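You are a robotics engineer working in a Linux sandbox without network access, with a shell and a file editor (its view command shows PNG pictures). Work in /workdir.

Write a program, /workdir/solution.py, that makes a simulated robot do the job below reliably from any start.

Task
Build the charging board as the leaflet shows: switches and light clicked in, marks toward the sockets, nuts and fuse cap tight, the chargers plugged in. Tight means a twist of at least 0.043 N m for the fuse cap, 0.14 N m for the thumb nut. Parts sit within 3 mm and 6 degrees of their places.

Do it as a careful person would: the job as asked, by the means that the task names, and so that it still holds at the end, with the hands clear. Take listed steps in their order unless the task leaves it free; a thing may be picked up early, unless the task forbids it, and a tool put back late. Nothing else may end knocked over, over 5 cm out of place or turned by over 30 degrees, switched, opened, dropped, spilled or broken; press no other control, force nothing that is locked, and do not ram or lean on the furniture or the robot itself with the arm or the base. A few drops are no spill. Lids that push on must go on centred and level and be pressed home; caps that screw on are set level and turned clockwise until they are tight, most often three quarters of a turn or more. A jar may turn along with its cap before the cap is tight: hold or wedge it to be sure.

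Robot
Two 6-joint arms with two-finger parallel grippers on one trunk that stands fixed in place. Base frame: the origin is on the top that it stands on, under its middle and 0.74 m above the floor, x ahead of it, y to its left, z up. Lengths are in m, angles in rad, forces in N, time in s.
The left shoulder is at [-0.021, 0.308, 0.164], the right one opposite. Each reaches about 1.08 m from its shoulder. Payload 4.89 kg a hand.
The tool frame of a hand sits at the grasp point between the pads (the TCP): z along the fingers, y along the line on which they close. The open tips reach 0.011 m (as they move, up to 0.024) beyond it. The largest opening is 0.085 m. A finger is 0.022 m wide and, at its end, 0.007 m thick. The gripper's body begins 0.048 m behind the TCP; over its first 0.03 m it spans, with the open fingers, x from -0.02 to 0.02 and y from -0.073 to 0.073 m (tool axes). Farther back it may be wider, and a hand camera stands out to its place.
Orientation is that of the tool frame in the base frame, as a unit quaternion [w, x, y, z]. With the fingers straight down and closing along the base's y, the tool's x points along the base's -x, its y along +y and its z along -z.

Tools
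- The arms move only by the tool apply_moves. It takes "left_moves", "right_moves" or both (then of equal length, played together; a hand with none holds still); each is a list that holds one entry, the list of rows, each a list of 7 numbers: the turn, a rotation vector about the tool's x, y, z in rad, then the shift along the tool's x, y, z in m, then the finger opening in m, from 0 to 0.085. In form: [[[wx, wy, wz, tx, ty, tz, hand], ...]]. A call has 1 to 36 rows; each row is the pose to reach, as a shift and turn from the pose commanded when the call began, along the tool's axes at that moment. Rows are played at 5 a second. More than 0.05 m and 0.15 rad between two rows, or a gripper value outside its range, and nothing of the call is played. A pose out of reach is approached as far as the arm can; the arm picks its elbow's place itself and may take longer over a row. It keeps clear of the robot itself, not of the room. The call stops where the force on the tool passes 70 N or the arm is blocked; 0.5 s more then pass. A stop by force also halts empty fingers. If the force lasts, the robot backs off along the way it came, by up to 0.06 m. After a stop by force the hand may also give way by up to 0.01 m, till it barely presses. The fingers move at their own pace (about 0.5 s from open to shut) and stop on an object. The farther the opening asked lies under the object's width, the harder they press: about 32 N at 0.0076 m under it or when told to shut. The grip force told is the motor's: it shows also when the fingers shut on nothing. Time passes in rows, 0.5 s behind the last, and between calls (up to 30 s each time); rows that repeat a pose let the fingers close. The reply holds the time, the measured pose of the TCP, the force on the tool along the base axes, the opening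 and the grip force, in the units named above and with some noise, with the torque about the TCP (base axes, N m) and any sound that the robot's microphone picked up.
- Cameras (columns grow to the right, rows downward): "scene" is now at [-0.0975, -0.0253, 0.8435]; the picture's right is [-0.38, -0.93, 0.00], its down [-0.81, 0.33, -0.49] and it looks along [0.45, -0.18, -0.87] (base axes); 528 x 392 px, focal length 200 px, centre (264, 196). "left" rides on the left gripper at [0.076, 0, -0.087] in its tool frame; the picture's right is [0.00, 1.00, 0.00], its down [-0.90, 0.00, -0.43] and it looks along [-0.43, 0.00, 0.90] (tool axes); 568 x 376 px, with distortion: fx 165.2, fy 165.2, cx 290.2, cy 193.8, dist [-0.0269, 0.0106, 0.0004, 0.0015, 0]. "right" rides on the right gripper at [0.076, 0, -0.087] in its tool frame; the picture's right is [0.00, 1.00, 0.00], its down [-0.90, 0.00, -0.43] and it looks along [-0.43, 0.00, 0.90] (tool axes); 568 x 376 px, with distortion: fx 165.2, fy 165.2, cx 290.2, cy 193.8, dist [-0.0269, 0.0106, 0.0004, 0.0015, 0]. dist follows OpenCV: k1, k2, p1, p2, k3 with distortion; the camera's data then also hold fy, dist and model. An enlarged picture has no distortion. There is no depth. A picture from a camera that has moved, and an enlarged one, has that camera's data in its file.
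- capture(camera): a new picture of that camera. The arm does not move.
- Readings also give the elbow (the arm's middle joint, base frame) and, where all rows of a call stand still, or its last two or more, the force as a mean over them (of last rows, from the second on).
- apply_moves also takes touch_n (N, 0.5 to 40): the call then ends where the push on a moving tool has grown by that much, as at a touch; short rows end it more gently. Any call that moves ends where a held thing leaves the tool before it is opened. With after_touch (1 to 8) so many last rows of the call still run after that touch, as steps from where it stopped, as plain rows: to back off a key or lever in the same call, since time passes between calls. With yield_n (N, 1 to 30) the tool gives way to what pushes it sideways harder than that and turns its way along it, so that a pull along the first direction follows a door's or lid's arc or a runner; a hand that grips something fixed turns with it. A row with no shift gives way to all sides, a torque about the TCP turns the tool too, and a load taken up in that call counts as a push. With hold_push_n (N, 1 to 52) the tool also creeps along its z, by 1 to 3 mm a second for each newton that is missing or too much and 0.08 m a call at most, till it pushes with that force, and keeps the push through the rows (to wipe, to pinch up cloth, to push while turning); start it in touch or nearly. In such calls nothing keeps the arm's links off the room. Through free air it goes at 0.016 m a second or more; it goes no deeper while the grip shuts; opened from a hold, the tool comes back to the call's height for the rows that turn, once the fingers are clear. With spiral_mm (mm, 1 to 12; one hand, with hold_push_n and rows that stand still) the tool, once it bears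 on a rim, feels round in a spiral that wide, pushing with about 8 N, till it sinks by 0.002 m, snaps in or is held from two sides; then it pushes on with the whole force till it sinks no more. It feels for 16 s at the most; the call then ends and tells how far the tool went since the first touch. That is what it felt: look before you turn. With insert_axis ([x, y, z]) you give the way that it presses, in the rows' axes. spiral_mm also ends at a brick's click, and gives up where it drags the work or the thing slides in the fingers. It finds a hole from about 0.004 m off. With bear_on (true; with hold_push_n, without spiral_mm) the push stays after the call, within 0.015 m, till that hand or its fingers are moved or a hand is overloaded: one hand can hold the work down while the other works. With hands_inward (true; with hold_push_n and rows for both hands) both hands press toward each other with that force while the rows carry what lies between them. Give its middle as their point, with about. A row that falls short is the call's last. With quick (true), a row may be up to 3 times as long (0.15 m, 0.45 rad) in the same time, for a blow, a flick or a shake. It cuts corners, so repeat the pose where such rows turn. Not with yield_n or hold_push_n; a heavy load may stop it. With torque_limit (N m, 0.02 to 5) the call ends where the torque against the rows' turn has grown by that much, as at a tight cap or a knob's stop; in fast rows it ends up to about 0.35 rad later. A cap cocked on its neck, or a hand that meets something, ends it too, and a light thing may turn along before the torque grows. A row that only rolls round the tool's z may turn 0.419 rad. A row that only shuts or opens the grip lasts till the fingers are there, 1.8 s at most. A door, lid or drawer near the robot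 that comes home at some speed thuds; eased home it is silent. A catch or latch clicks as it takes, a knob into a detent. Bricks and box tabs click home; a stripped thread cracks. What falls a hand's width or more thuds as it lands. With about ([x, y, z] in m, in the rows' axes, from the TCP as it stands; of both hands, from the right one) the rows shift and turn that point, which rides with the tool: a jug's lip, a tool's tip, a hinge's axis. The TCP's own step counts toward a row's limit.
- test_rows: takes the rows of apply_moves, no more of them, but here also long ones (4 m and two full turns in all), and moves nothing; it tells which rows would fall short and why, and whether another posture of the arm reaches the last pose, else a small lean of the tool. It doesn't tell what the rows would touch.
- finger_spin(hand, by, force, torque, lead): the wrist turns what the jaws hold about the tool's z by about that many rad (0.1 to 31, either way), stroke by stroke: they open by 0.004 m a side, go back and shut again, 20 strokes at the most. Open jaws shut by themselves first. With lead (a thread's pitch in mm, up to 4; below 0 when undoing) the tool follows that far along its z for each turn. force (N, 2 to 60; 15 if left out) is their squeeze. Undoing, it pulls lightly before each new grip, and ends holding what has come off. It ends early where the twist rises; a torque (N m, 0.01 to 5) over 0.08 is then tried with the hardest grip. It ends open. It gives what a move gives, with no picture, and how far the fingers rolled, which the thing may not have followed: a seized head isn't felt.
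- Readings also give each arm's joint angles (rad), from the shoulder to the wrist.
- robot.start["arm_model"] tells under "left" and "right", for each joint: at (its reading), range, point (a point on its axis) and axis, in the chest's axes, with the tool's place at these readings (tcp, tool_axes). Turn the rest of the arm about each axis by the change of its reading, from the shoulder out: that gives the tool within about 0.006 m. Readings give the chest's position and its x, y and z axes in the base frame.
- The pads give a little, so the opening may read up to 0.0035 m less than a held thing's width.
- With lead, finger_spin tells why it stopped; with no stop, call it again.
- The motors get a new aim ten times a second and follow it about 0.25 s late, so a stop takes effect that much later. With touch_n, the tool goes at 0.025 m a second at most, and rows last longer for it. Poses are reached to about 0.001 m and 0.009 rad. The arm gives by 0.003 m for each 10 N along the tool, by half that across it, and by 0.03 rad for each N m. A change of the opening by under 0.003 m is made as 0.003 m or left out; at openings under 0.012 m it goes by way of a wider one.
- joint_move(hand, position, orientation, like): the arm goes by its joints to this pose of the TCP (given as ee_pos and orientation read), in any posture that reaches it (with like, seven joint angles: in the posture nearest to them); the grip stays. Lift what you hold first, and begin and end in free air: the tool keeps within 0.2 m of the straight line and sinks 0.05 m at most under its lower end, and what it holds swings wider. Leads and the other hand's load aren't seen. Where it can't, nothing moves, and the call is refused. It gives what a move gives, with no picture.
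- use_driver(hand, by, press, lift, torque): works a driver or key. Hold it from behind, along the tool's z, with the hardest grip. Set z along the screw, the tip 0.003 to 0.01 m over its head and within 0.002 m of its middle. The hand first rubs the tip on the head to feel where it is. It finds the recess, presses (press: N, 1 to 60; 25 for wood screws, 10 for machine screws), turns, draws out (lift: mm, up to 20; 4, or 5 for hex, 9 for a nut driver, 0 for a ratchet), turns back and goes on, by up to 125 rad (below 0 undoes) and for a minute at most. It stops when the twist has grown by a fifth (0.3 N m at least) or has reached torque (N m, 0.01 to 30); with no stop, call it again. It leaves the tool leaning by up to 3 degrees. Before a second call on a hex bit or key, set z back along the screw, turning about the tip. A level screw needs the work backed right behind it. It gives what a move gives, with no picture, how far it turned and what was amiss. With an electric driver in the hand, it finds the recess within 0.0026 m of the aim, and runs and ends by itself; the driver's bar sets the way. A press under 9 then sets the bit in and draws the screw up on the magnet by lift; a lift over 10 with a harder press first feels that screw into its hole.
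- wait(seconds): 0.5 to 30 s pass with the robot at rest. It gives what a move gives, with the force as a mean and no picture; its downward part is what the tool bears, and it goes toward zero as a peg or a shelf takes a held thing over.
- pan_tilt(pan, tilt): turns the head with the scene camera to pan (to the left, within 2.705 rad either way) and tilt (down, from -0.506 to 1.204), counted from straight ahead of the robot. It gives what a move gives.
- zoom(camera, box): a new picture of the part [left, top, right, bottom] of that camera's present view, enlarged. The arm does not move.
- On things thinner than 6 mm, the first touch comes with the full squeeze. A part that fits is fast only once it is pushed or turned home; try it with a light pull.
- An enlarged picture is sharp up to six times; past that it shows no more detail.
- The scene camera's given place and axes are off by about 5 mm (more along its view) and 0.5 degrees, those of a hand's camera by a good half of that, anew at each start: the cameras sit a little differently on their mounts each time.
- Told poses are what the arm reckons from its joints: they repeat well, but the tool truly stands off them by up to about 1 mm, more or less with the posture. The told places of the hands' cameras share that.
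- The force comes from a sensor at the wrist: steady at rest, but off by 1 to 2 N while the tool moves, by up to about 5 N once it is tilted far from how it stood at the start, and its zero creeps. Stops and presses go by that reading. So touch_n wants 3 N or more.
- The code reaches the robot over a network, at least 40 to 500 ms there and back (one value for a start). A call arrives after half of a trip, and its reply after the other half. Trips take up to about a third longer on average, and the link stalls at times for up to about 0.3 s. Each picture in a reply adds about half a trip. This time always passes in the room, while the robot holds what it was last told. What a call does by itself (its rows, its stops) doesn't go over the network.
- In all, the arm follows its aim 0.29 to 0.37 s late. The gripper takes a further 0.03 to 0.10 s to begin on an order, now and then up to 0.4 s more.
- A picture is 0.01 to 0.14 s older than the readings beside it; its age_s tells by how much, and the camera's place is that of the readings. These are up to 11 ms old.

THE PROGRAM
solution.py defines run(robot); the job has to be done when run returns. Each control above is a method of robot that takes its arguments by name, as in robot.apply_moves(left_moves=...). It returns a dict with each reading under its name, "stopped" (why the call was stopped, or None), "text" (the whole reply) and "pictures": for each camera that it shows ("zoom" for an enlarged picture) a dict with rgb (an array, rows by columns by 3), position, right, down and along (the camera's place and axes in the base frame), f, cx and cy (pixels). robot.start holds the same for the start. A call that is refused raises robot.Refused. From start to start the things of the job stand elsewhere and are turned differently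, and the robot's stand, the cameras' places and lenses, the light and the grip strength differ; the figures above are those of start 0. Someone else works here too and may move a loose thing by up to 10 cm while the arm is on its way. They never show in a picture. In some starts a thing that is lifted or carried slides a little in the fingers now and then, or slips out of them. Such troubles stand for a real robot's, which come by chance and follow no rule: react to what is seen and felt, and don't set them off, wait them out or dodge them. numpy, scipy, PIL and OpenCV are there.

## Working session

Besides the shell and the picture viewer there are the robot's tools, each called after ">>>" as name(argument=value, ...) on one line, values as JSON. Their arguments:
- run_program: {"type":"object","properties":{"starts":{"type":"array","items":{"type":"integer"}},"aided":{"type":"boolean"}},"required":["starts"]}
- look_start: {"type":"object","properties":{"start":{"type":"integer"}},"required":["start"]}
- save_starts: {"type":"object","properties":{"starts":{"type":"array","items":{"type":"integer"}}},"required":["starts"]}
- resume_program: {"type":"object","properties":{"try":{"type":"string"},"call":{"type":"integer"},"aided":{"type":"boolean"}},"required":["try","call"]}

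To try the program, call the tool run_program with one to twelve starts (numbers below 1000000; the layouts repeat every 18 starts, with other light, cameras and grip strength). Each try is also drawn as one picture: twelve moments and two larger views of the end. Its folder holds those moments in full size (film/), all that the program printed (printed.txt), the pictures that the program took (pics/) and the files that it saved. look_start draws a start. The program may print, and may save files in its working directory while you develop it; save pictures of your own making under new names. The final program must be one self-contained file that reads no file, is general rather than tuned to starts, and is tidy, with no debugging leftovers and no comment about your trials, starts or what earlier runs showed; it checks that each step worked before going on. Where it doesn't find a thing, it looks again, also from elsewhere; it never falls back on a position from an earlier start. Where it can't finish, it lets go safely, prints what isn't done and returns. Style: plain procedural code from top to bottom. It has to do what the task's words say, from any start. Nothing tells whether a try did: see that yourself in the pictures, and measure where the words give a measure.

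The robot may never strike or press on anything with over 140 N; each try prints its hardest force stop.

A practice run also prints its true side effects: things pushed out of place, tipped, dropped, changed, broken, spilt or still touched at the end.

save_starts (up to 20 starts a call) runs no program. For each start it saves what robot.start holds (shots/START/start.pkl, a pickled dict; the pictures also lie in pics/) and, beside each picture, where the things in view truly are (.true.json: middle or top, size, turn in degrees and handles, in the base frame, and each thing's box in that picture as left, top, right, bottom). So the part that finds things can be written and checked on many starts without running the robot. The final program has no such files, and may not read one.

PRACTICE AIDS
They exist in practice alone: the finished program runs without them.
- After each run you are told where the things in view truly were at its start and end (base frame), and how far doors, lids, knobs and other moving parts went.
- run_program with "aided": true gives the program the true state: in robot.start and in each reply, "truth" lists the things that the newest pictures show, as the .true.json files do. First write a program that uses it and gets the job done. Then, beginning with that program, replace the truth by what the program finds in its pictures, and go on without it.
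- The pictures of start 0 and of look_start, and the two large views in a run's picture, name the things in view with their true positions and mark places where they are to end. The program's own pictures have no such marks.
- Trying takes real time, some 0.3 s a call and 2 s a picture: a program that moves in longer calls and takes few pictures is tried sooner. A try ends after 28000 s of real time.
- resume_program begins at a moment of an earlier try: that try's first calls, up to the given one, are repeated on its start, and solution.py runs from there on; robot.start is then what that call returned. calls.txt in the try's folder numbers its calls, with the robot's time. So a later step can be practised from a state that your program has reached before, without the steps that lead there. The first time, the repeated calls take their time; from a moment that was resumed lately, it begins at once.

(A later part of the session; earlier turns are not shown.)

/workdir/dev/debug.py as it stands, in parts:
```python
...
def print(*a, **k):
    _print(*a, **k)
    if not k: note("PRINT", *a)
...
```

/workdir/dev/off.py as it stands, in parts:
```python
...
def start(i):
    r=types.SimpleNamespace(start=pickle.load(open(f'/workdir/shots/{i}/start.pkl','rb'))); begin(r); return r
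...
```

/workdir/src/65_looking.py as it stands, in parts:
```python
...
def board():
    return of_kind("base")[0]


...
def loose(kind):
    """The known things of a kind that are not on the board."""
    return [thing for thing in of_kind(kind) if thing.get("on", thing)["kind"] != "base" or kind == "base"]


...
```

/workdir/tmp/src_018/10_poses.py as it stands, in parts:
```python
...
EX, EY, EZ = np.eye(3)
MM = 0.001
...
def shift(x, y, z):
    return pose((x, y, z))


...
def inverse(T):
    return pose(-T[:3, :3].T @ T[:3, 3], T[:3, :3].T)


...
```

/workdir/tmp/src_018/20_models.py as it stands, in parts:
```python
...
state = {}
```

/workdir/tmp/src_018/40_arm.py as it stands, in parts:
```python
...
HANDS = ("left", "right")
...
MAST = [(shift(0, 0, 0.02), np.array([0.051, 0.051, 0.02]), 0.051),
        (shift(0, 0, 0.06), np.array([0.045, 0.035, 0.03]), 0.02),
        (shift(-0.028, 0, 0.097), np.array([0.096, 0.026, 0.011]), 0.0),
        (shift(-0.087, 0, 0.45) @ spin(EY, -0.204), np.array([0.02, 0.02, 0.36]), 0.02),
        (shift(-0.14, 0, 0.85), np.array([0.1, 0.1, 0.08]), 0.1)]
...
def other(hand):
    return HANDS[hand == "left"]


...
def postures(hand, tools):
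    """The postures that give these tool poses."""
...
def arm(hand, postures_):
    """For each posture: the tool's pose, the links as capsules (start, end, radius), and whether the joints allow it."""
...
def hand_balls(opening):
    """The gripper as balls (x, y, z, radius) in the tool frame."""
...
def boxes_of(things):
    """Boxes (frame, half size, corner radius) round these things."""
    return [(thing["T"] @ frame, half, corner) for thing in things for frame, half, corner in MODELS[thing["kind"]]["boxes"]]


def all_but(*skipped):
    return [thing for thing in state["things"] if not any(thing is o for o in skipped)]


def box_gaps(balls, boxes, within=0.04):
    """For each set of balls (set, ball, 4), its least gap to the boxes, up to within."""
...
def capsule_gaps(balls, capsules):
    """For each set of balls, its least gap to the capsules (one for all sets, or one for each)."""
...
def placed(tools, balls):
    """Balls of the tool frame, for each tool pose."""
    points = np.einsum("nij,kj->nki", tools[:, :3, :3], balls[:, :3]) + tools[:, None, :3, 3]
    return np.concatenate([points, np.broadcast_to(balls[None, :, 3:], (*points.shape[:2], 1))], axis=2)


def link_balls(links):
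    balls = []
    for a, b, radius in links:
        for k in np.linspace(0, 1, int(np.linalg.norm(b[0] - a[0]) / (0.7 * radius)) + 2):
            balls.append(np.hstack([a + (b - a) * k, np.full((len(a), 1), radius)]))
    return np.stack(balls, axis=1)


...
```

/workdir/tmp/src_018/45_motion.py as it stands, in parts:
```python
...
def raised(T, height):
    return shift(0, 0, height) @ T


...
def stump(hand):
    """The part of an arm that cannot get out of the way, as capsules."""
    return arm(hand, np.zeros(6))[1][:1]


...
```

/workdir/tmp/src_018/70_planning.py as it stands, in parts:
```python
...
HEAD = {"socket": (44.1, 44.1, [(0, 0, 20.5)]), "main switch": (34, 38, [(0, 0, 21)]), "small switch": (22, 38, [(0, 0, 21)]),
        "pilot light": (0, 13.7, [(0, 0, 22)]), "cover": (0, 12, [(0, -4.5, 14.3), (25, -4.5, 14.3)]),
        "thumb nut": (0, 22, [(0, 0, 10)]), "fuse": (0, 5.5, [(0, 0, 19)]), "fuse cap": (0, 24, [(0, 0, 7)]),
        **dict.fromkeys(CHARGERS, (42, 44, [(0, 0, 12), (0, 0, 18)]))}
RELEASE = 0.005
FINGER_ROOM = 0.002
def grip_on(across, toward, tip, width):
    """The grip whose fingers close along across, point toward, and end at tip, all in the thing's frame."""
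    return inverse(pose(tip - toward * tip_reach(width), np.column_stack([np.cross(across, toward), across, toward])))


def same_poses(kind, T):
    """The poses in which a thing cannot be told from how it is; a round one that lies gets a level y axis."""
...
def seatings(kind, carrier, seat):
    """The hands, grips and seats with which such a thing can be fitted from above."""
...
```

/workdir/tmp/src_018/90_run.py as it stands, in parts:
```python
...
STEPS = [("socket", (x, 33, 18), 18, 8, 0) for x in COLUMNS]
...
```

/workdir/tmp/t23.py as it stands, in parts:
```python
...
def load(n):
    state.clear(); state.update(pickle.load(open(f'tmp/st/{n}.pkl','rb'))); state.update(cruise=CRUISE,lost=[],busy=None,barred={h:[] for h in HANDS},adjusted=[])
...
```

```bash
cd /workdir; cat dev/off.py; cat tmp/t23.py; ls tmp/st; cat tmp/ovs.txt | head -c 600
```

```text
# offline helpers: exec the sources
import glob,pickle,sys,time,json,types
for _f in sorted(glob.glob('/workdir/src/*.py')): exec(compile(open(_f).read(),_f,'exec'))
np.set_printoptions(precision=4, suppress=True, linewidth=170)
def start(i):
    r=types.SimpleNamespace(start=pickle.load(open(f'/workdir/shots/{i}/start.pkl','rb'))); begin(r); return r
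def sv(f,im): cv2.imwrite(f,np.clip(im,0,255).astype(np.uint8)[...,::-1])
def tiles(ims,n):
    H=max(i.shape[0] for i in ims); W=max(i.shape[1] for i in ims)
    ims=[np.pad(np.clip(i,0,255).astype(np.uint8),((0,H-i.shape[0]),(0,W-i.shape[1]),(0,0))) for i in ims]
    ims=ims+[0*ims[0]]*(-len(ims)%n)
    return np.vstack([np.hstack(ims[i:i+n]) for i in range(0,len(ims),n)])
def restore(f):
    d=pickle.load(open(f,'rb')); state.clear(); state.update(d['state'])
    for k,v in d.items():
        if isinstance(v,dict) and 'rgb' in v:
            v['rgb']=cv2.imdecode(v['rgb'],-1); v['robot']=cv2.imdecode(v['robot'],-1).astype(np.float32)/5000
            v['root']=cv2.GaussianBlur(np.sqrt(v['rgb'].astype(np.float32)),(0,0),0.9); v.pop('tones',None); v.pop('grain',None)
    return d
def draw(p,things=None,scale=1,label=True):
    im=cv2.resize(np.clip(p['rgb'],0,255).astype(np.uint8),None,fx=scale,fy=scale,interpolation=cv2.INTER_CUBIC)
    for t in (state['things'] if things is None else things):
        P,Tn,st=visible_edges(p,t,state["things"],most=1500)
        if not len(P): continue
        for (u,v),s in zip(project(p,carry(t['T'],P)),st):
            cv2.circle(im,(int(round((u+.5)*scale-.5)),int(round((v+.5)*scale-.5))),0,(0,255,0) if np.linalg.norm(s)>1.5 else (255,0,255),-1)
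        if label:
            u,v=project(p,middle_of(t))*scale
            cv2.putText(im,t['kind'][:7],(int(u)-15,int(v)+int(32*scale)),0,0.4,(255,255,0))
    return im
NAMES={'charging board base':'base','socket module':'socket','board cover':'cover','phone charger':'charger'}
def true_things(i):
    seen={}
    for f in glob.glob(f'/workdir/shots/{i%18}/pics/*.true.json'):
        for t in json.load(open(f))['things']: seen[(t['name'],tuple(t['centre']))]=t
    return list(seen.values())
def draw_support(p,thing,scale=1):
    im=cv2.resize(np.clip(p['rgb'],0,255).astype(np.uint8),None,fx=scale,fy=scale,interpolation=cv2.INTER_CUBIC)
    edges=visible_edges(p,thing,all_but(thing)); clear=np.linalg.norm(edges[2],axis=1)>2.5
    if not len(clear): return im
    sc=p["f"]/np.linalg.norm(thing["T"][:3,3]-view(p)[:3,3]); allowed=max(1.0,max(0.5*MM,0.007*MODELS[thing["kind"]]["radius"])*sc)
    _,o,s=find_edges(p,thing['T'],edges,np.ceil(2*allowed))
    for (u,v),c,a,b in zip(project(p,carry(thing['T'],edges[0])),clear,o,s):
        col=(120,120,255) if not c else (0,255,0) if abs(a)<allowed and b>0.2 else (255,255,0) if b>0.2 else (255,0,0)
        cv2.circle(im,(int(round((u+.5)*scale-.5)),int(round((v+.5)*scale-.5))),1,col,-1)
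    return im
def crop(im,p,thing,scale=1,m=25):
    px=project(p,outline(thing))*scale; a=np.maximum(px.min(0)-m,0).astype(int); b=(px.max(0)+m).astype(int); return im[a[1]:b[1],a[0]:b[0]]
exec(open('/workdir/dev/off.py').read())
def load(n):
    state.clear(); state.update(pickle.load(open(f'tmp/st/{n}.pkl','rb'))); state.update(cruise=CRUISE,lost=[],busy=None,barred={h:[] for h in HANDS},adjusted=[])
def topview(n,s=600):
    im=np.full((int(1.25*s),int(1.25*s),3),60,np.uint8); sg=1 if board()['T'][1,3]>0 else -1
    def px(p): p=np.asarray(p); return np.stack([(p[...,0]+.25)*s,((1.0 if sg>0 else .25)-p[...,1])*s],-1).round().astype(np.int32)
    fr,h=state['table']; cv2.polylines(im,[px(carry(fr,[(a*h[0],b*h[1],0) for a,b in((1,1),(1,-1),(-1,-1),(-1,1))]))],True,(150,150,150))
    for hd in HANDS:
        for r in (.077,.195,.91): cv2.circle(im,tuple(px(FOOT*MIRROR[hd]).tolist()),int(r*s),(90,90,200))
    for f,hf,c in MAST[:3]+state['room']: cv2.polylines(im,[px(carry(f,[(a*hf[0],b*hf[1],0) for a,b in((1,1),(1,-1),(-1,-1),(-1,1))]))],True,(200,90,90))
    for t in state['things']:
        m=MODELS[t['kind']]
        for P,c in sorted(zip(m['points'],m['colours']),key=lambda a:carry(t['T'],a[0])[:,2].max()): cv2.fillConvexPoly(im,cv2.convexHull(px(carry(t['T'],P))),PALETTE[c].astype(int).tolist())
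    cv2.putText(im,str(n),(10,30),0,1,(255,255,0)); return im
if __name__=='__main__' and sys.argv[0].endswith('t23.py'):
    ims=[]
    for n in map(int,sys.argv[1:]):
        load(n); ims.append(topview(n,500))
        print(n,[round(1e3*min(np.hypot(*(carry(board()['T'],MM*np.array(s[1]))-FOOT*MIRROR[h])[:2]) for h in HANDS)) for s in STEPS[:15]])
    sv('tmp/a.png',tiles(ims,3))
0.jpg
0.pkl
1.jpg
1.pkl
10.jpg
10.pkl
11.jpg
11.pkl
12.jpg
12.pkl
13.jpg
13.pkl
14.jpg
14.pkl
15.jpg
15.pkl
16.jpg
16.pkl
17.jpg
17.pkl
2.jpg
2.pkl
3.jpg
3.pkl
4.jpg
4.pkl
5.jpg
5.pkl
6.jpg
6.pkl
7.jpg
7.pkl
8.jpg
8.pkl
9.jpg
9.pkl
fail_11_blackcharger.pkl
fail_11_smallswitch.pkl
fail_12_fuse.pkl
fail_12_smallswitch.pkl
fail_14_mainswitch.pkl
fail_14_pilotlight.pkl
fail_14_smallswitch.pkl
fail_16_fuse.pkl
fail_2_smallswitch.pkl
fail_3_socket.pkl
fail_5_blackcharger.pkl
fail_7_socket.pkl
runs/018_start0/0012_survey.pkl
runs/010_start11/overview.pkl
runs/010_start5/overview.pkl
runs/010_start7/overview.pkl
runs/010_start8/overview.pkl
runs/010_start9/overview.pkl
runs/017_start19/overview.pkl
runs/017_start20/overview.pkl
runs/017_start21/overview.pkl
runs/017_start22/overview.pkl
runs/017_start24/overview.pkl
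runs/017_start28/overview.pkl
runs/017_start30/overview.pkl
runs/017_start31/overview.pkl
runs/017_start32/overview.pkl
runs/017_start33/overview.pkl
runs/017_start34/overview.pkl
runs/017_start35/overview.pkl
```

```bash
cd /workdir; export OMP_NUM_THREADS=1 OPENBLAS_NUM_THREADS=1; cat > tmp/t24.py <<'E'
exec(open('/workdir/tmp/t23.py').read().split("if __name__")[0])
def terms(hand,stance,gripper,boxes,margin=FINGER_ROOM):
    tools,links,ok=arm(hand,stance)
    fingers, upper, lower = placed(tools, gripper), link_balls(links[1:4]), link_balls(links[4:])
    limbs=np.concatenate([upper,lower],axis=1); ev=np.concatenate([fingers,limbs],axis=1)
    d=dict(allowed=ok*1.-.5,fbox=box_gaps(fingers,boxes)-margin,ftab=(fingers[...,2]-fingers[...,3]).min(1)-margin,lbox=box_gaps(limbs,boxes)-.012,ltab=(limbs[...,2]-limbs[...,3]).min(1)-.012,
      wall=box_gaps(ev,state['room'])-.02,fmast=box_gaps(fingers,MAST)-.004,lmast=box_gaps(limbs,MAST)-.018,stump=capsule_gaps(ev,stump(other(hand)))-.025,
      low_base=capsule_gaps(lower,links[:2])-.034,wr_upper=capsule_gaps(link_balls(links[6:]),links[2:3])-.034,f_own=capsule_gaps(fingers,links[:3])-.027,f_fore=capsule_gaps(fingers,links[4:6])-.02)
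    return {k:round(float(v[0])*1e3,1) for k,v in d.items() if v[0]<0.002}
if sys.argv[0].endswith('t24.py'):
  for n in map(int,sys.argv[1:]):
    load(n); print('layout',n)
    for kind,seat,*_ in STEPS:
        S=shift(*MM*np.array(seat))
        if seatings(kind,board(),S): continue
        print(' ',kind,seat)
        *widths,tips=HEAD[kind]
        for hand in HANDS:
            for across,width in zip((EX,EY,-EX,-EY),MM*np.array(widths*2)):
                if not width: continue
                for s in same_poses(kind,S)[::3]:
                    T=board()['T']@s@inverse(grip_on(across,-EZ,MM*np.array(tips[0]),width))
                    st=postures(hand,T)
                    print('    ',hand,across,st[0].round(2),[terms(hand,postures(hand,raised(T,h)),hand_balls(width+RELEASE),boxes_of(all_but(*loose(kind)))) for h in (0,.04,.09)])
E
python tmp/t24.py 7 14 | cut -c1-260; python tmp/t23.py 7 14 3 12 11 16
```

```text
layout 7
  socket (-60, 33, 18)
     left [1. 0. 0.] [ 1.23  0.98  0.06 -0.    1.57  0.73] [{'allowed': -500.0, 'fbox': 1.3}, {'allowed': -500.0}, {'allowed': -500.0}]
     left [0. 1. 0.] [ 1.23  0.98  0.06 -0.    1.57  2.3 ] [{'allowed': -500.0, 'fbox': 1.3}, {'allowed': -500.0}, {'allowed': -500.0}]
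     left [-1. -0. -0.] [ 1.23  0.98  0.06 -0.    1.57 -2.42] [{'allowed': -500.0, 'fbox': 1.3}, {'allowed': -500.0}, {'allowed': -500.0}]
     left [-0. -1. -0.] [ 1.23  0.98  0.06 -0.    1.57 -0.84] [{'allowed': -500.0, 'fbox': 1.3}, {'allowed': -500.0}, {'allowed': -500.0}]
     right [1. 0. 0.] [-1.14  0.2   0.06 -0.    1.57 -0.64] [{'allowed': -500.0, 'fbox': 1.3}, {}, {}]
     right [0. 1. 0.] [-1.14  0.2   0.06 -0.    1.57 -2.21] [{'allowed': -500.0, 'fbox': 1.3}, {}, {}]
     right [-1. -0. -0.] [-1.14  0.2   0.06 -0.    1.57  2.5 ] [{'allowed': -500.0, 'fbox': 1.3}, {}, {}]
     right [-0. -1. -0.] [-1.14  0.2   0.06 -0.    1.57  0.93] [{'allowed': -500.0, 'fbox': 1.3}, {}, {}]
layout 14
  main switch (-112, -37, 18)
     left [1. 0. 0.] [-1.25  0.17  0.06 -0.    1.57  2.46] [{'allowed': -500.0, 'fbox': 1.6, 'low_base': -2.8}, {}, {}]
     left [0. 1. 0.] [-1.25  0.17  0.06 -0.    1.57 -2.25] [{'allowed': -500.0, 'fbox': 1.7, 'low_base': -3.2}, {}, {}]
     left [-1. -0. -0.] [-1.25  0.17  0.06 -0.    1.57 -0.68] [{'allowed': -500.0, 'fbox': 1.6, 'low_base': -2.8, 'f_own': -8.3}, {'f_own': -2.0}, {}]
     left [-0. -1. -0.] [-1.25  0.17  0.06 -0.    1.57  0.89] [{'allowed': -500.0, 'fbox': 1.7, 'low_base': -3.2}, {}, {}]
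     right [1. 0. 0.] [ 1.25  0.96  0.06 -0.    1.57 -2.47] [{'allowed': -500.0, 'fbox': 1.6, 'lmast': -5.4}, {'allowed': -500.0, 'lmast': -3.6}, {'allowed': -500.0, 'lmast': -1.7}]
     right [0. 1. 0.] [ 1.25  0.96  0.06 -0.    1.57  2.25] [{'allowed': -500.0, 'fbox': 1.7, 'lmast': -5.4}, {'allowed': -500.0, 'lmast': -3.6}, {'allowed': -500.0, 'lmast': -1.7}]
     right [-1. -0. -0.] [ 1.25  0.96  0.06 -0.    1.57  0.67] [{'allowed': -500.0, 'fbox': 1.6, 'lmast': -5.4}, {'allowed': -500.0, 'lmast': -3.6}, {'allowed': -500.0, 'lmast': -1.7}]
     right [-0. -1. -0.] [ 1.25  0.96  0.06 -0.    1.57 -0.9 ] [{'allowed': -500.0, 'fbox': 1.7, 'lmast': -5.4}, {'allowed': -500.0, 'lmast': -3.6}, {'allowed': -500.0, 'lmast': -1.7}]
  small switch (-60, -37, 18)
     left [1. 0. 0.] [-0.99  0.17  0.06 -0.    1.57  2.72] [{'allowed': -500.0, 'fbox': 1.3, 'low_base': 2.0}, {}, {}]
     left [0. 1. 0.] [-0.99  0.17  0.06 -0.    1.57 -1.99] [{'allowed': -500.0, 'fbox': 1.7, 'low_base': 0.8}, {}, {}]
     left [-1. -0. -0.] [-0.99  0.17  0.06 -0.    1.57 -0.42] [{'allowed': -500.0, 'fbox': 1.3, 'low_base': 2.0, 'f_own': -11.5}, {'f_own': -4.7}, {}]
     left [-0. -1. -0.] [-0.99  0.17  0.06 -0.    1.57  1.15] [{'allowed': -500.0, 'fbox': 1.7, 'low_base': 0.8}, {}, {}]
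     right [1. 0. 0.] [ 1.2   0.93  0.06 -0.    1.57 -2.51] [{'allowed': -500.0, 'fbox': 1.3}, {'allowed': -500.0}, {'allowed': -500.0}]
     right [0. 1. 0.] [ 1.2   0.93  0.06 -0.    1.57  2.2 ] [{'allowed': -500.0, 'fbox': 1.7}, {'allowed': -500.0}, {'allowed': -500.0}]
     right [-1. -0. -0.] [ 1.2   0.93  0.06 -0.    1.57  0.63] [{'allowed': -500.0, 'fbox': 1.3}, {'allowed': -500.0}, {'allowed': -500.0}]
     right [-0. -1. -0.] [ 1.2   0.93  0.06 -0.    1.57 -0.94] [{'allowed': -500.0, 'fbox': 1.7}, {'allowed': -500.0}, {'allowed': -500.0}]
  small switch (0, -37, 18)
     left [1. 0. 0.] [-0.68  0.2   0.06 -0.    1.57  3.04] [{'allowed': -500.0, 'fbox': 1.3}, {'allowed': -500.0}, {'allowed': -500.0}]
     left [0. 1. 0.] [-0.68  0.2   0.06 -0.    1.57 -1.68] [{'allowed': -500.0, 'fbox': 1.7}, {}, {}]
     left [-1. -0. -0.] [-0.68  0.2   0.06 -0.    1.57 -0.11] [{'allowed': -500.0, 'fbox': 1.3}, {}, {}]
     left [-0. -1. -0.] [-0.68  0.2   0.06 -0.    1.57  1.46] [{'allowed': -500.0, 'fbox': 1.7}, {}, {}]
     right [1. 0. 0.] [ 1.15  0.88  0.06 -0.    1.57 -2.57] [{'fbox': 1.3}, {}, {'allowed': -500.0}]
     right [0. 1. 0.] [ 1.15  0.88  0.06 -0.    1.57  2.15] [{'fbox': 1.7}, {}, {'allowed': -500.0}]
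     right [-1. -0. -0.] [ 1.15  0.88  0.06 -0.    1.57  0.58] [{'fbox': 1.3}, {}, {'allowed': -500.0}]
     right [-0. -1. -0.] [ 1.15  0.88  0.06 -0.    1.57 -0.99] [{'fbox': 1.7}, {}, {'allowed': -500.0}]
  pilot light (-157, -45, 18)
     left [0. 1. 0.] [-1.48  0.16  0.06 -0.    1.57 -2.48] [{'allowed': -500.0, 'low_base': -2.7}, {}, {}]
     left [0. 1. 0.] [-1.48  0.16  0.06 -0.    1.57 -0.91] [{'allowed': -500.0, 'low_base': -2.7, 'f_own': 1.0}, {}, {}]
     left [0. 1. 0.] [-1.48  0.16  0.06 -0.    1.57  0.66] [{'allowed': -500.0, 'low_base': -2.7, 'f_own': -9.8}, {'f_own': -2.7}, {}]
     left [0. 1. 0.] [-1.48  0.16  0.06 -0.    1.57  2.23] [{'allowed': -500.0, 'low_base': -2.7}, {}, {}]
     left [-0. -1. -0.] [-1.48  0.16  0.06 -0.    1.57  0.66] [{'allowed': -500.0, 'low_base': -2.7, 'f_own': -9.8}, {'f_own': -2.7}, {}]
     left [-0. -1. -0.] [-1.48  0.16  0.06 -0.    1.57  2.23] [{'allowed': -500.0, 'low_base': -2.7}, {}, {}]
     left [-0. -1. -0.] [-1.48  0.16  0.06 -0.    1.57 -2.48] [{'allowed': -500.0, 'low_base': -2.7}, {}, {}]
     left [-0. -1. -0.] [-1.48  0.16  0.06 -0.    1.57 -0.91] [{'allowed': -500.0, 'low_base': -2.7, 'f_own': 1.0}, {}, {}]
     right [0. 1. 0.] [ 1.29  0.99  0.06 -0.    1.57  2.29] [{'allowed': -500.0, 'lmast': -22.6}, {'allowed': -500.0, 'lmast': -20.9}, {'allowed': -500.0, 'lmast': -19.1}]
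     right [0. 1. 0.] [ 1.29  0.99  0.06 -0.    1.57  0.72] [{'allowed': -500.0, 'lmast': -22.6}, {'allowed': -500.0, 'lmast': -20.9}, {'allowed': -500.0, 'lmast': -19.1}]
     right [0. 1. 0.] [ 1.29  0.99  0.06 -0.    1.57 -0.86] [{'allowed': -500.0, 'lmast': -22.6}, {'allowed': -500.0, 'lmast': -20.9}, {'allowed': -500.0, 'lmast': -19.1}]
     right [0. 1. 0.] [ 1.29  0.99  0.06 -0.    1.57 -2.43] [{'allowed': -500.0, 'lmast': -22.6}, {'allowed': -500.0, 'lmast': -20.9}, {'allowed': -500.0, 'lmast': -19.1}]
     right [-0. -1. -0.] [ 1.29  0.99  0.06 -0.    1.57 -0.86] [{'allowed': -500.0, 'lmast': -22.6}, {'allowed': -500.0, 'lmast': -20.9}, {'allowed': -500.0, 'lmast': -19.1}]
     right [-0. -1. -0.] [ 1.29  0.99  0.06 -0.    1.57 -2.43] [{'allowed': -500.0, 'lmast': -22.6}, {'allowed': -500.0, 'lmast': -20.9}, {'allowed': -500.0, 'lmast': -19.1}]
     right [-0. -1. -0.] [ 1.29  0.99  0.06 -0.    1.57  2.29] [{'allowed': -500.0, 'lmast': -22.6}, {'allowed': -500.0, 'lmast': -20.9}, {'allowed': -500.0, 'lmast': -19.1}]
     right [-0. -1. -0.] [ 1.29  0.99  0.06 -0.    1.57  0.72] [{'allowed': -500.0, 'lmast': -22.6}, {'allowed': -500.0, 'lmast': -20.9}, {'allowed': -500.0, 'lmast': -19.1}]
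7 [243, 247, 265, 294, 320, 313, 316, 330, 354, 340, 280, 295, 347, 253, 253]
14 [288, 304, 331, 366, 213, 219, 241, 274, 315, 210, 274, 258, 366, 283, 283]
3 [319, 348, 384, 425, 235, 257, 292, 334, 381, 216, 321, 265, 432, 301, 301]
12 [337, 323, 321, 330, 294, 271, 254, 251, 262, 314, 291, 354, 307, 357, 357]
11 [307, 315, 333, 361, 240, 237, 247, 270, 304, 244, 282, 291, 354, 309, 309]
16 [380, 347, 321, 305, 367, 328, 288, 257, 237, 398, 319, 429, 264, 416, 416]
```

View /workdir/tmp/a.png

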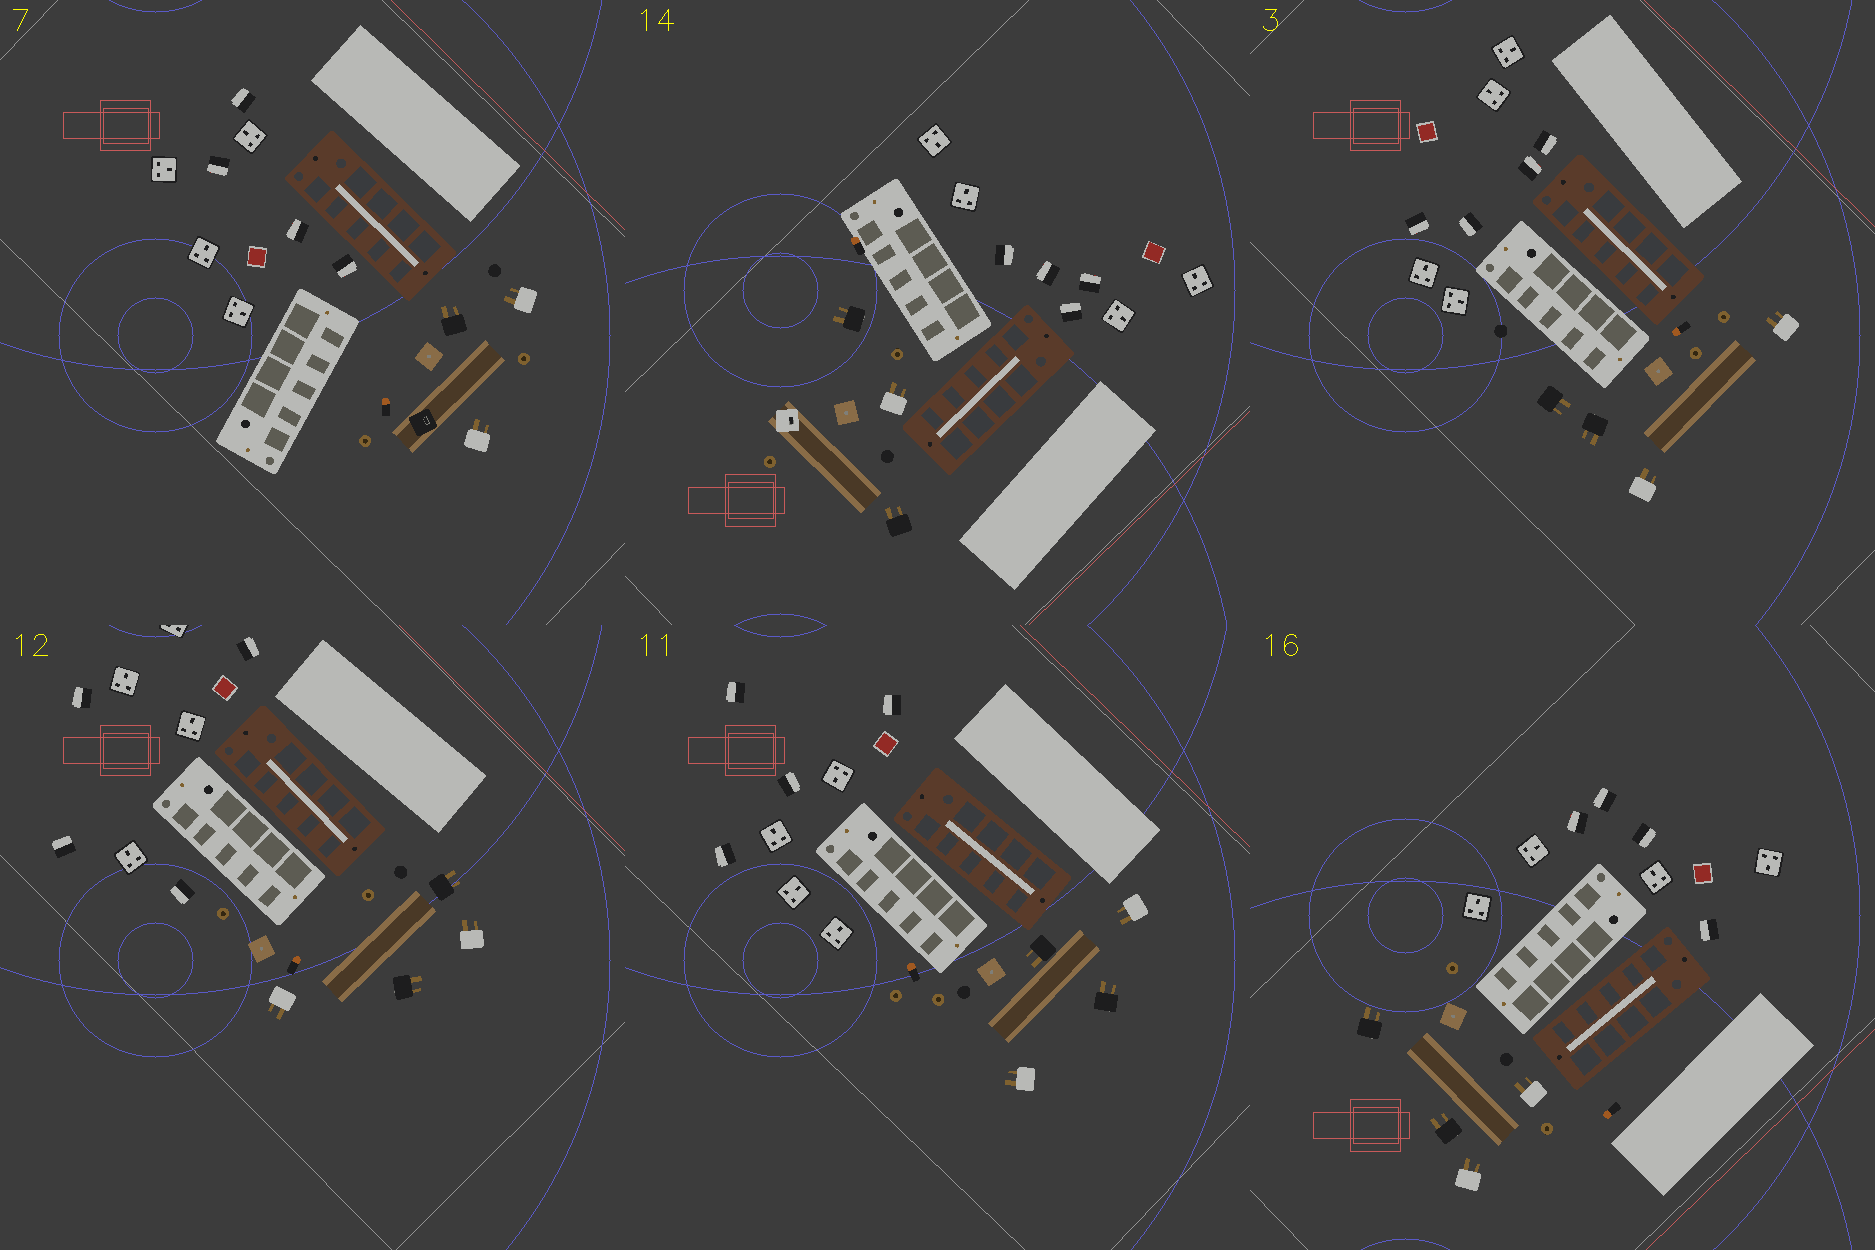

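```bash
cd /workdir; python - <<'E'
import pickle
s=pickle.load(open('shots/0/start.pkl','rb'))
import pprint; pprint.pprint(s['arm_model']['right'],width=200)
print(s['text'])
E
ls dev; grep -h "would fall short" runs/*/log.txt runs/*/printed.txt | sed -E 's/.*(row [0-9]+: [^;)]*).*/\1/; s/row [0-9]+/row/; s/[0-9.]+/N/g' | sort | uniq -c | sort -rn | head -20
```

```text
{'at': [-1.29852, 0.19548, 0.0, 1.56521, 1.76069, 1.5708, -1.29818],
 'axis': [[0.0, 0.0, 1.0], [0.9632, 0.2688, 0.0], [0.0, 0.0, 0.0], [0.9632, 0.2688, 0.0], [-0.9632, -0.2688, 0.0], [-0.2688, 0.9632, 0.0], [0.0, 0.0, -1.0]],
 'point': [[0.06, -0.42, 0.0], [0.1929, -0.3829, 0.0], [0.1929, -0.3829, 0.0], [0.0889, -0.4976, 0.4169], [0.1924, -0.8684, 0.343], [0.3147, -0.8343, 0.343], [0.3416, -0.9306, 0.243]],
 'range': [[-2.96706, 2.96706], [-1.65806, 1.95477], [0.0, 0.0], [0.03491, 2.86234], [-1.15192, 4.76475], [-2.96706, 2.96706], [-3.05433, 3.05433]],
 'slides': [False, False, False, False, False, False, False],
 'tcp': [0.3416, -0.9306, 0.1009],
 'tool_axes': [[-1.0, 0.0004, 0.0], [0.0004, 1.0, 0.0], [0.0, 0.0, -1.0]]}
time_s: 0.0
left_ee_pos: [0.4726, -0.0463, 0.2655]
left_orientation: [0.0, 0.0, 1.0, 0.0]
left_contact_force: [0.0, 0.0, 0.0]
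left_moment: [0.0, 0.0, 0.0]
left_opening: 0.0853
left_gripper_force: 0.2
left_joint angles: [0.63, 0.29, 0.0, 1.445, 1.735, 1.571, 0.63]
left_elbow: [0.1541, 0.3429, 0.571]
right_ee_pos: [0.3416, -0.9306, 0.2649]
right_orientation: [0.0, 0.0, 1.0, 0.0]
right_contact_force: [0.0, 0.0, 0.0]
right_moment: [0.0, 0.0, 0.0]
right_opening: 0.0853
right_gripper_force: 0.0
right_joint angles: [-1.299, 0.195, 0.0, 1.566, 1.761, 1.571, -1.299]
right_elbow: [0.089, -0.4979, 0.581]
chest position: [-0.0, 0.0, 0.1638]
chest axes: [[1.0, 0.0, 0.0], [0.0, 1.0, 0.0], [0.0, 0.0, 1.0]]
head pan, tilt: [-0.384, 1.061]
debug.py
e1.py
e2.py
e3.py
e4.py
e5.py
e6.py
e7.py
ed.py
meas.py
meas2.py
meas3.py
off.py
v0.py
xlib.py
     24 row: joint N at its end (N is at the shoulder
      1 row: the arm would meet the robot's body
      1 row: the arm would meet the other arm
```

```bash
cd /workdir; for f in dev/e1.py dev/e2.py dev/e3.py dev/e4.py dev/e5.py dev/e6.py; do echo "== $f"; head -30 $f | cut -c1-200; done; grep -l "test_rows\|would fall" runs/*/printed.txt; grep -h "would fall short" runs/*/log.txt | cut -c1-420 | sort -u -k5 | head -8
```

```text
== dev/e1.py
def run(robot):
    init(robot)
    move('left',[0.35,0.3,0.4],down(np.pi))
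    move('right',[0.069,-0.7673,0.38])
    go('right',[0.45,-0.45,0.35],down(np.pi))
    Rv=down(np.radians(135),-np.radians(65))
    if go('right',np.array([0.3,-0.25,0.33])-Rv@[0.076,0,-0.087],Rv): cap('right','m0'); zoom_at('right',np.array([0,0,0.12]),2.5,'m0z')
    go('right',[0.45,-0.45,0.35],down(np.pi))
    go('right',[0.2,-0.8,0.35],down(np.pi/2))
    go('right',*fk('right',[-2.7,0.1,1.5,1.6,np.pi/2,-1.5]))
    go('left',[0.25,0.2,0.35],down(-np.pi/2))
    go('left',[-0.05,0.2,0.35],down(-np.pi/2))
    Rv=down(np.radians(-90),-np.radians(55))
    if go('left',np.array([-0.03,0.27,0.36])-Rv@[0.076,0,-0.087],Rv): cap('left','m1'); zoom_at('left',np.array([0,0,0.12]),2.5,'m1z')
    go('left',[-0.05,0.2,0.35],down(-np.pi/2))
    go('left',[0.25,0.1,0.35],down(0))
    move('left',[0.25,0.0,0.1],o=0.05)
    r=test('left',[([0.25-0.01*k,0,0.1],down(0)) for k in range(1,20)]); print(r)
    r=test('left',[([0.25,0,0.1],down(0)),([0.25,-0.2,0.1],down(0))]); print(r['text'])
    r=test('left',[([0.25-0.005*k,-0.01*k,0.1],down(0)) for k in range(1,37)]); print(r['text'])
    r=test('left',[([0.25,0,0.1-0.02*k],down(0)) for k in range(1,10)]); print(r['text'])
    r=test('left',[([0.25-0.005*k,0.01*k,0.1],down(0)) for k in range(1,37)]); print(r['text'])
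== dev/e2.py
def run(robot):
    begin(robot)
    p = overview()
    call("capture", camera="scene")
    dump("overview", picture=p)
    print(time.time() - DEV["t0"], DEV["t0"] % 10000, state["reply"]["time_s"])
== dev/e3.py
import os
def measure(hand, thing, name):
    p = take(hand, outline(thing, 0.03))
    fit([p], [(board(), flat())], 0.002, all_but(thing)) if thing["kind"] != "cover" else None
    fit([p], [(thing, np.diag([0.0003, 0.0003, 0.01, 0.01, 0.01, 0.01]))], 0.004, state["things"])
    base = of_kind("base")[0]
    note(name, thing["kind"], rel(thing["T"], base["T"]), "sup %.2f" % support(p, thing, state["things"]), "base", rel(base["T"]))
    show(name); dump(f"{DEV['n']:04d}_{name}", picture=p)
def off(move):
    thing = state["held"][move["hand"]]
    note("off", rel(thing["T"], end_pose(move))); return (thing["T"] - end_pose(move))[2, 3]
def trial(kind, x, y, z, entry, force):
    base = of_kind("base")[0]
    seat = shift(x * MM, y * MM, z * MM); entry *= MM
    if not [t for t in of_kind(kind) if "on" not in t or kind == "fuse"]:
        survey()
    thing = min([t for t in of_kind(kind) if "on" not in t or kind == "fuse"], key=lambda t: np.linalg.norm(t["T"][:3, 3] - base["T"][:3, 3]))
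    while True:
        move = take_up(thing, base, seat)
        sight(move["hand"], dict(move, carrier=None, target=thing["T"]))
        if move["final"]: break
        set_down(move)
    hand = move["hand"]
    travel(hand, raised(aim(hand, move), entry + 0.01)); sight(hand, move)
    lower(hand, raised(aim(hand, move), entry + 0.004)); sight(hand, move)
    checkpoint(f"{DEV['n']}_over"); pickle.dump(move, open(f"move_{DEV['n']}.pkl", "wb"))
    lower(hand, raised(aim(hand, move), -0.003), 4)
    if off(move) > entry - 0.002 and kind not in ("thumb nut", "fuse cap"):
        play(hand, [tool(hand)] * 5, hold_push_n=force, spiral_mm=3); off(move)
    play(hand, [tool(hand)] * 10, hold_push_n=force); off(move)
== dev/e4.py
def run(robot):
    begin(robot); survey(); adjust_camera("right")
    for i in range(3):
        p = take("right", outline(board(), 0.02)); dump(f"again{i}", p=p); call("wait", seconds=0.5)
    perch("right", np.array([-0.8, 0.45, 0.3, 0, PI / 2, 0])); perch("left", np.array([-2.0, 0.45, 0.4, 0, PI / 2, 0]))
    rng = np.random.default_rng(0); out = []; state["room"] = []
    here = posture("right")
    while len(out) < 260:
        tilt, az, roll = rng.choice([0, 0, rng.uniform(0, 1.1), rng.uniform(0, 1.1), rng.uniform(0, 1.1)]), rng.uniform(-PI, PI), rng.uniform(-PI, PI)
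        R = (spin(EZ, az) @ spin(EY, tilt) @ DOWN @ spin(EZ, roll))[:3, :3]
        z = rng.choice([0.03, 0.06, 0.1, 0.16, 0.25]); a = rng.uniform(-1.2, 0)
        rs = np.arange(0.45, -0.1, -0.004)
        tools = np.array([pose(FOOT + (r * np.cos(a), r * np.sin(a), z), R) for r in rs])
        st = postures("right", tools); s = slack("right", st, hand_balls(0.085), [], [], -0.1)
        if s[0] < 0.005 or s.min() > 0: continue
        k = np.argmax(s < 0)
        if k < 24 or k + 6 > len(rs): continue
        way = between(here, st[k - 22], 0.02)
        if slack("right", way, hand_balls(0.085), [], [], -0.1).min() < 0.005: continue
        lead = list(arm("right", way[np.linspace(0, len(way) - 1, 9).astype(int)[1:]])[0])
        seq = lead + list(tools[k - 21:k + 6]); back = inverse(tool("right"))
        rows = [np.concatenate([turn_vector(back @ T), (back @ T)[:3, 3], [0.085]]).tolist() for T in seq]
        try: text = robot.test_rows(right_moves=[rows])["text"]
        except robot.Refused as e: text = "REFUSED " + str(e)
        out.append((np.array(seq), text))
    pickle.dump(out, open("limits.pkl", "wb"))
== dev/e5.py
def run(robot):
    begin(robot); survey()
    hand = "right"
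    adjust_camera(hand)
    rack = of_kind("rack")[0]
    todo = [(max(of_kind("thumb nut"), key=lambda t: t["T"][0, 3]), 0.0), (of_kind("fuse cap")[0], 0.0), (of_kind("stand")[0], 0.01),
            (rack, 0.03), (of_kind("cover")[0], 0.0)]
    for thing, margin in todo:
        taken = []
        for lean in (0.0, 0.6, 0.6, 0.9, 0.9):
            tools, stances = viewpoints(hand, middle_of(thing), 0.11 if lean < 0.8 else 0.17, (lean, lean + 0.1))
            if not len(tools): continue
            eyes = (tools @ state["eye"][hand])[:, :3, 3]
            novelty = [min([np.linalg.norm(e - b) for b in taken] + [0.3]) for e in eyes]
            k = np.argmin(effort(stances, posture(hand)) - 25 * np.array(novelty))
            taken.append(eyes[k])
            try:
                travel(hand, tools[k])
            except RuntimeError as e:
                note(e); continue
            p = take(hand, outline(thing, 0.015 + margin))
            dump(f"{DEV['n']:04d}_{thing['kind'].replace(' ', '')}", picture=p)
== dev/e6.py
def run(robot):
    begin(robot)
    dump("overview", picture=overview())
runs/008_start3/printed.txt
[44] t=92.6 real=201 test_rows {'right_moves': 19}   right hand would fall short: row 17, 18, 19 (row 17: joint 6 at its end (1 is at the shoulder); short by 0.036 m and 2.443 rad; another posture of the arm reaches the last pose)
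[36] t=88.0 real=185 test_rows {'right_moves': 19}   right hand would fall short: row 18, 19 (row 18: joint 6 at its end (1 is at the shoulder); short by 0.035 m and 2.443 rad; another posture of the arm reaches the last pose)
[58] t=107.7 real=231 test_rows {'right_moves': 20}   right hand would fall short: row 17, 18, 19, 20 (row 17: joint 6 at its end (1 is at the shoulder); short by 0.017 m and 2.286 rad; another posture of the arm reaches the last pose)
[34] t=88.0 real=181 test_rows {'right_moves': 20}   right hand would fall short: row 18, 19, 20 (row 18: joint 6 at its end (1 is at the shoulder); short by 0.036 m and 2.443 rad; another posture of the arm reaches the last pose)
[52] t=99.7 real=218 test_rows {'right_moves': 20}   right hand would fall short: row 18, 19, 20 (row 18: joint 6 at its end (1 is at the shoulder); short by 0.036 m and 2.478 rad; another posture of the arm reaches the last pose)
[51] t=99.7 real=215 test_rows {'right_moves': 21}   right hand would fall short: row 18, 19, 20, 21 (row 18: joint 6 at its end (1 is at the shoulder); short by 0.034 m and 2.426 rad; another posture of the arm reaches the last pose)
[50] t=99.7 real=212 test_rows {'right_moves': 21}   right hand would fall short: row 18, 19, 20, 21 (row 18: joint 6 at its end (1 is at the shoulder); short by 0.035 m and 2.461 rad; another posture of the arm reaches the last pose)
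[33] t=88.0 real=180 test_rows {'right_moves': 21}   right hand would fall short: row 18, 19, 20, 21 (row 18: joint 6 at its end (1 is at the shoulder); short by 0.036 m and 2.443 rad; another posture of the arm reaches the last pose)
```

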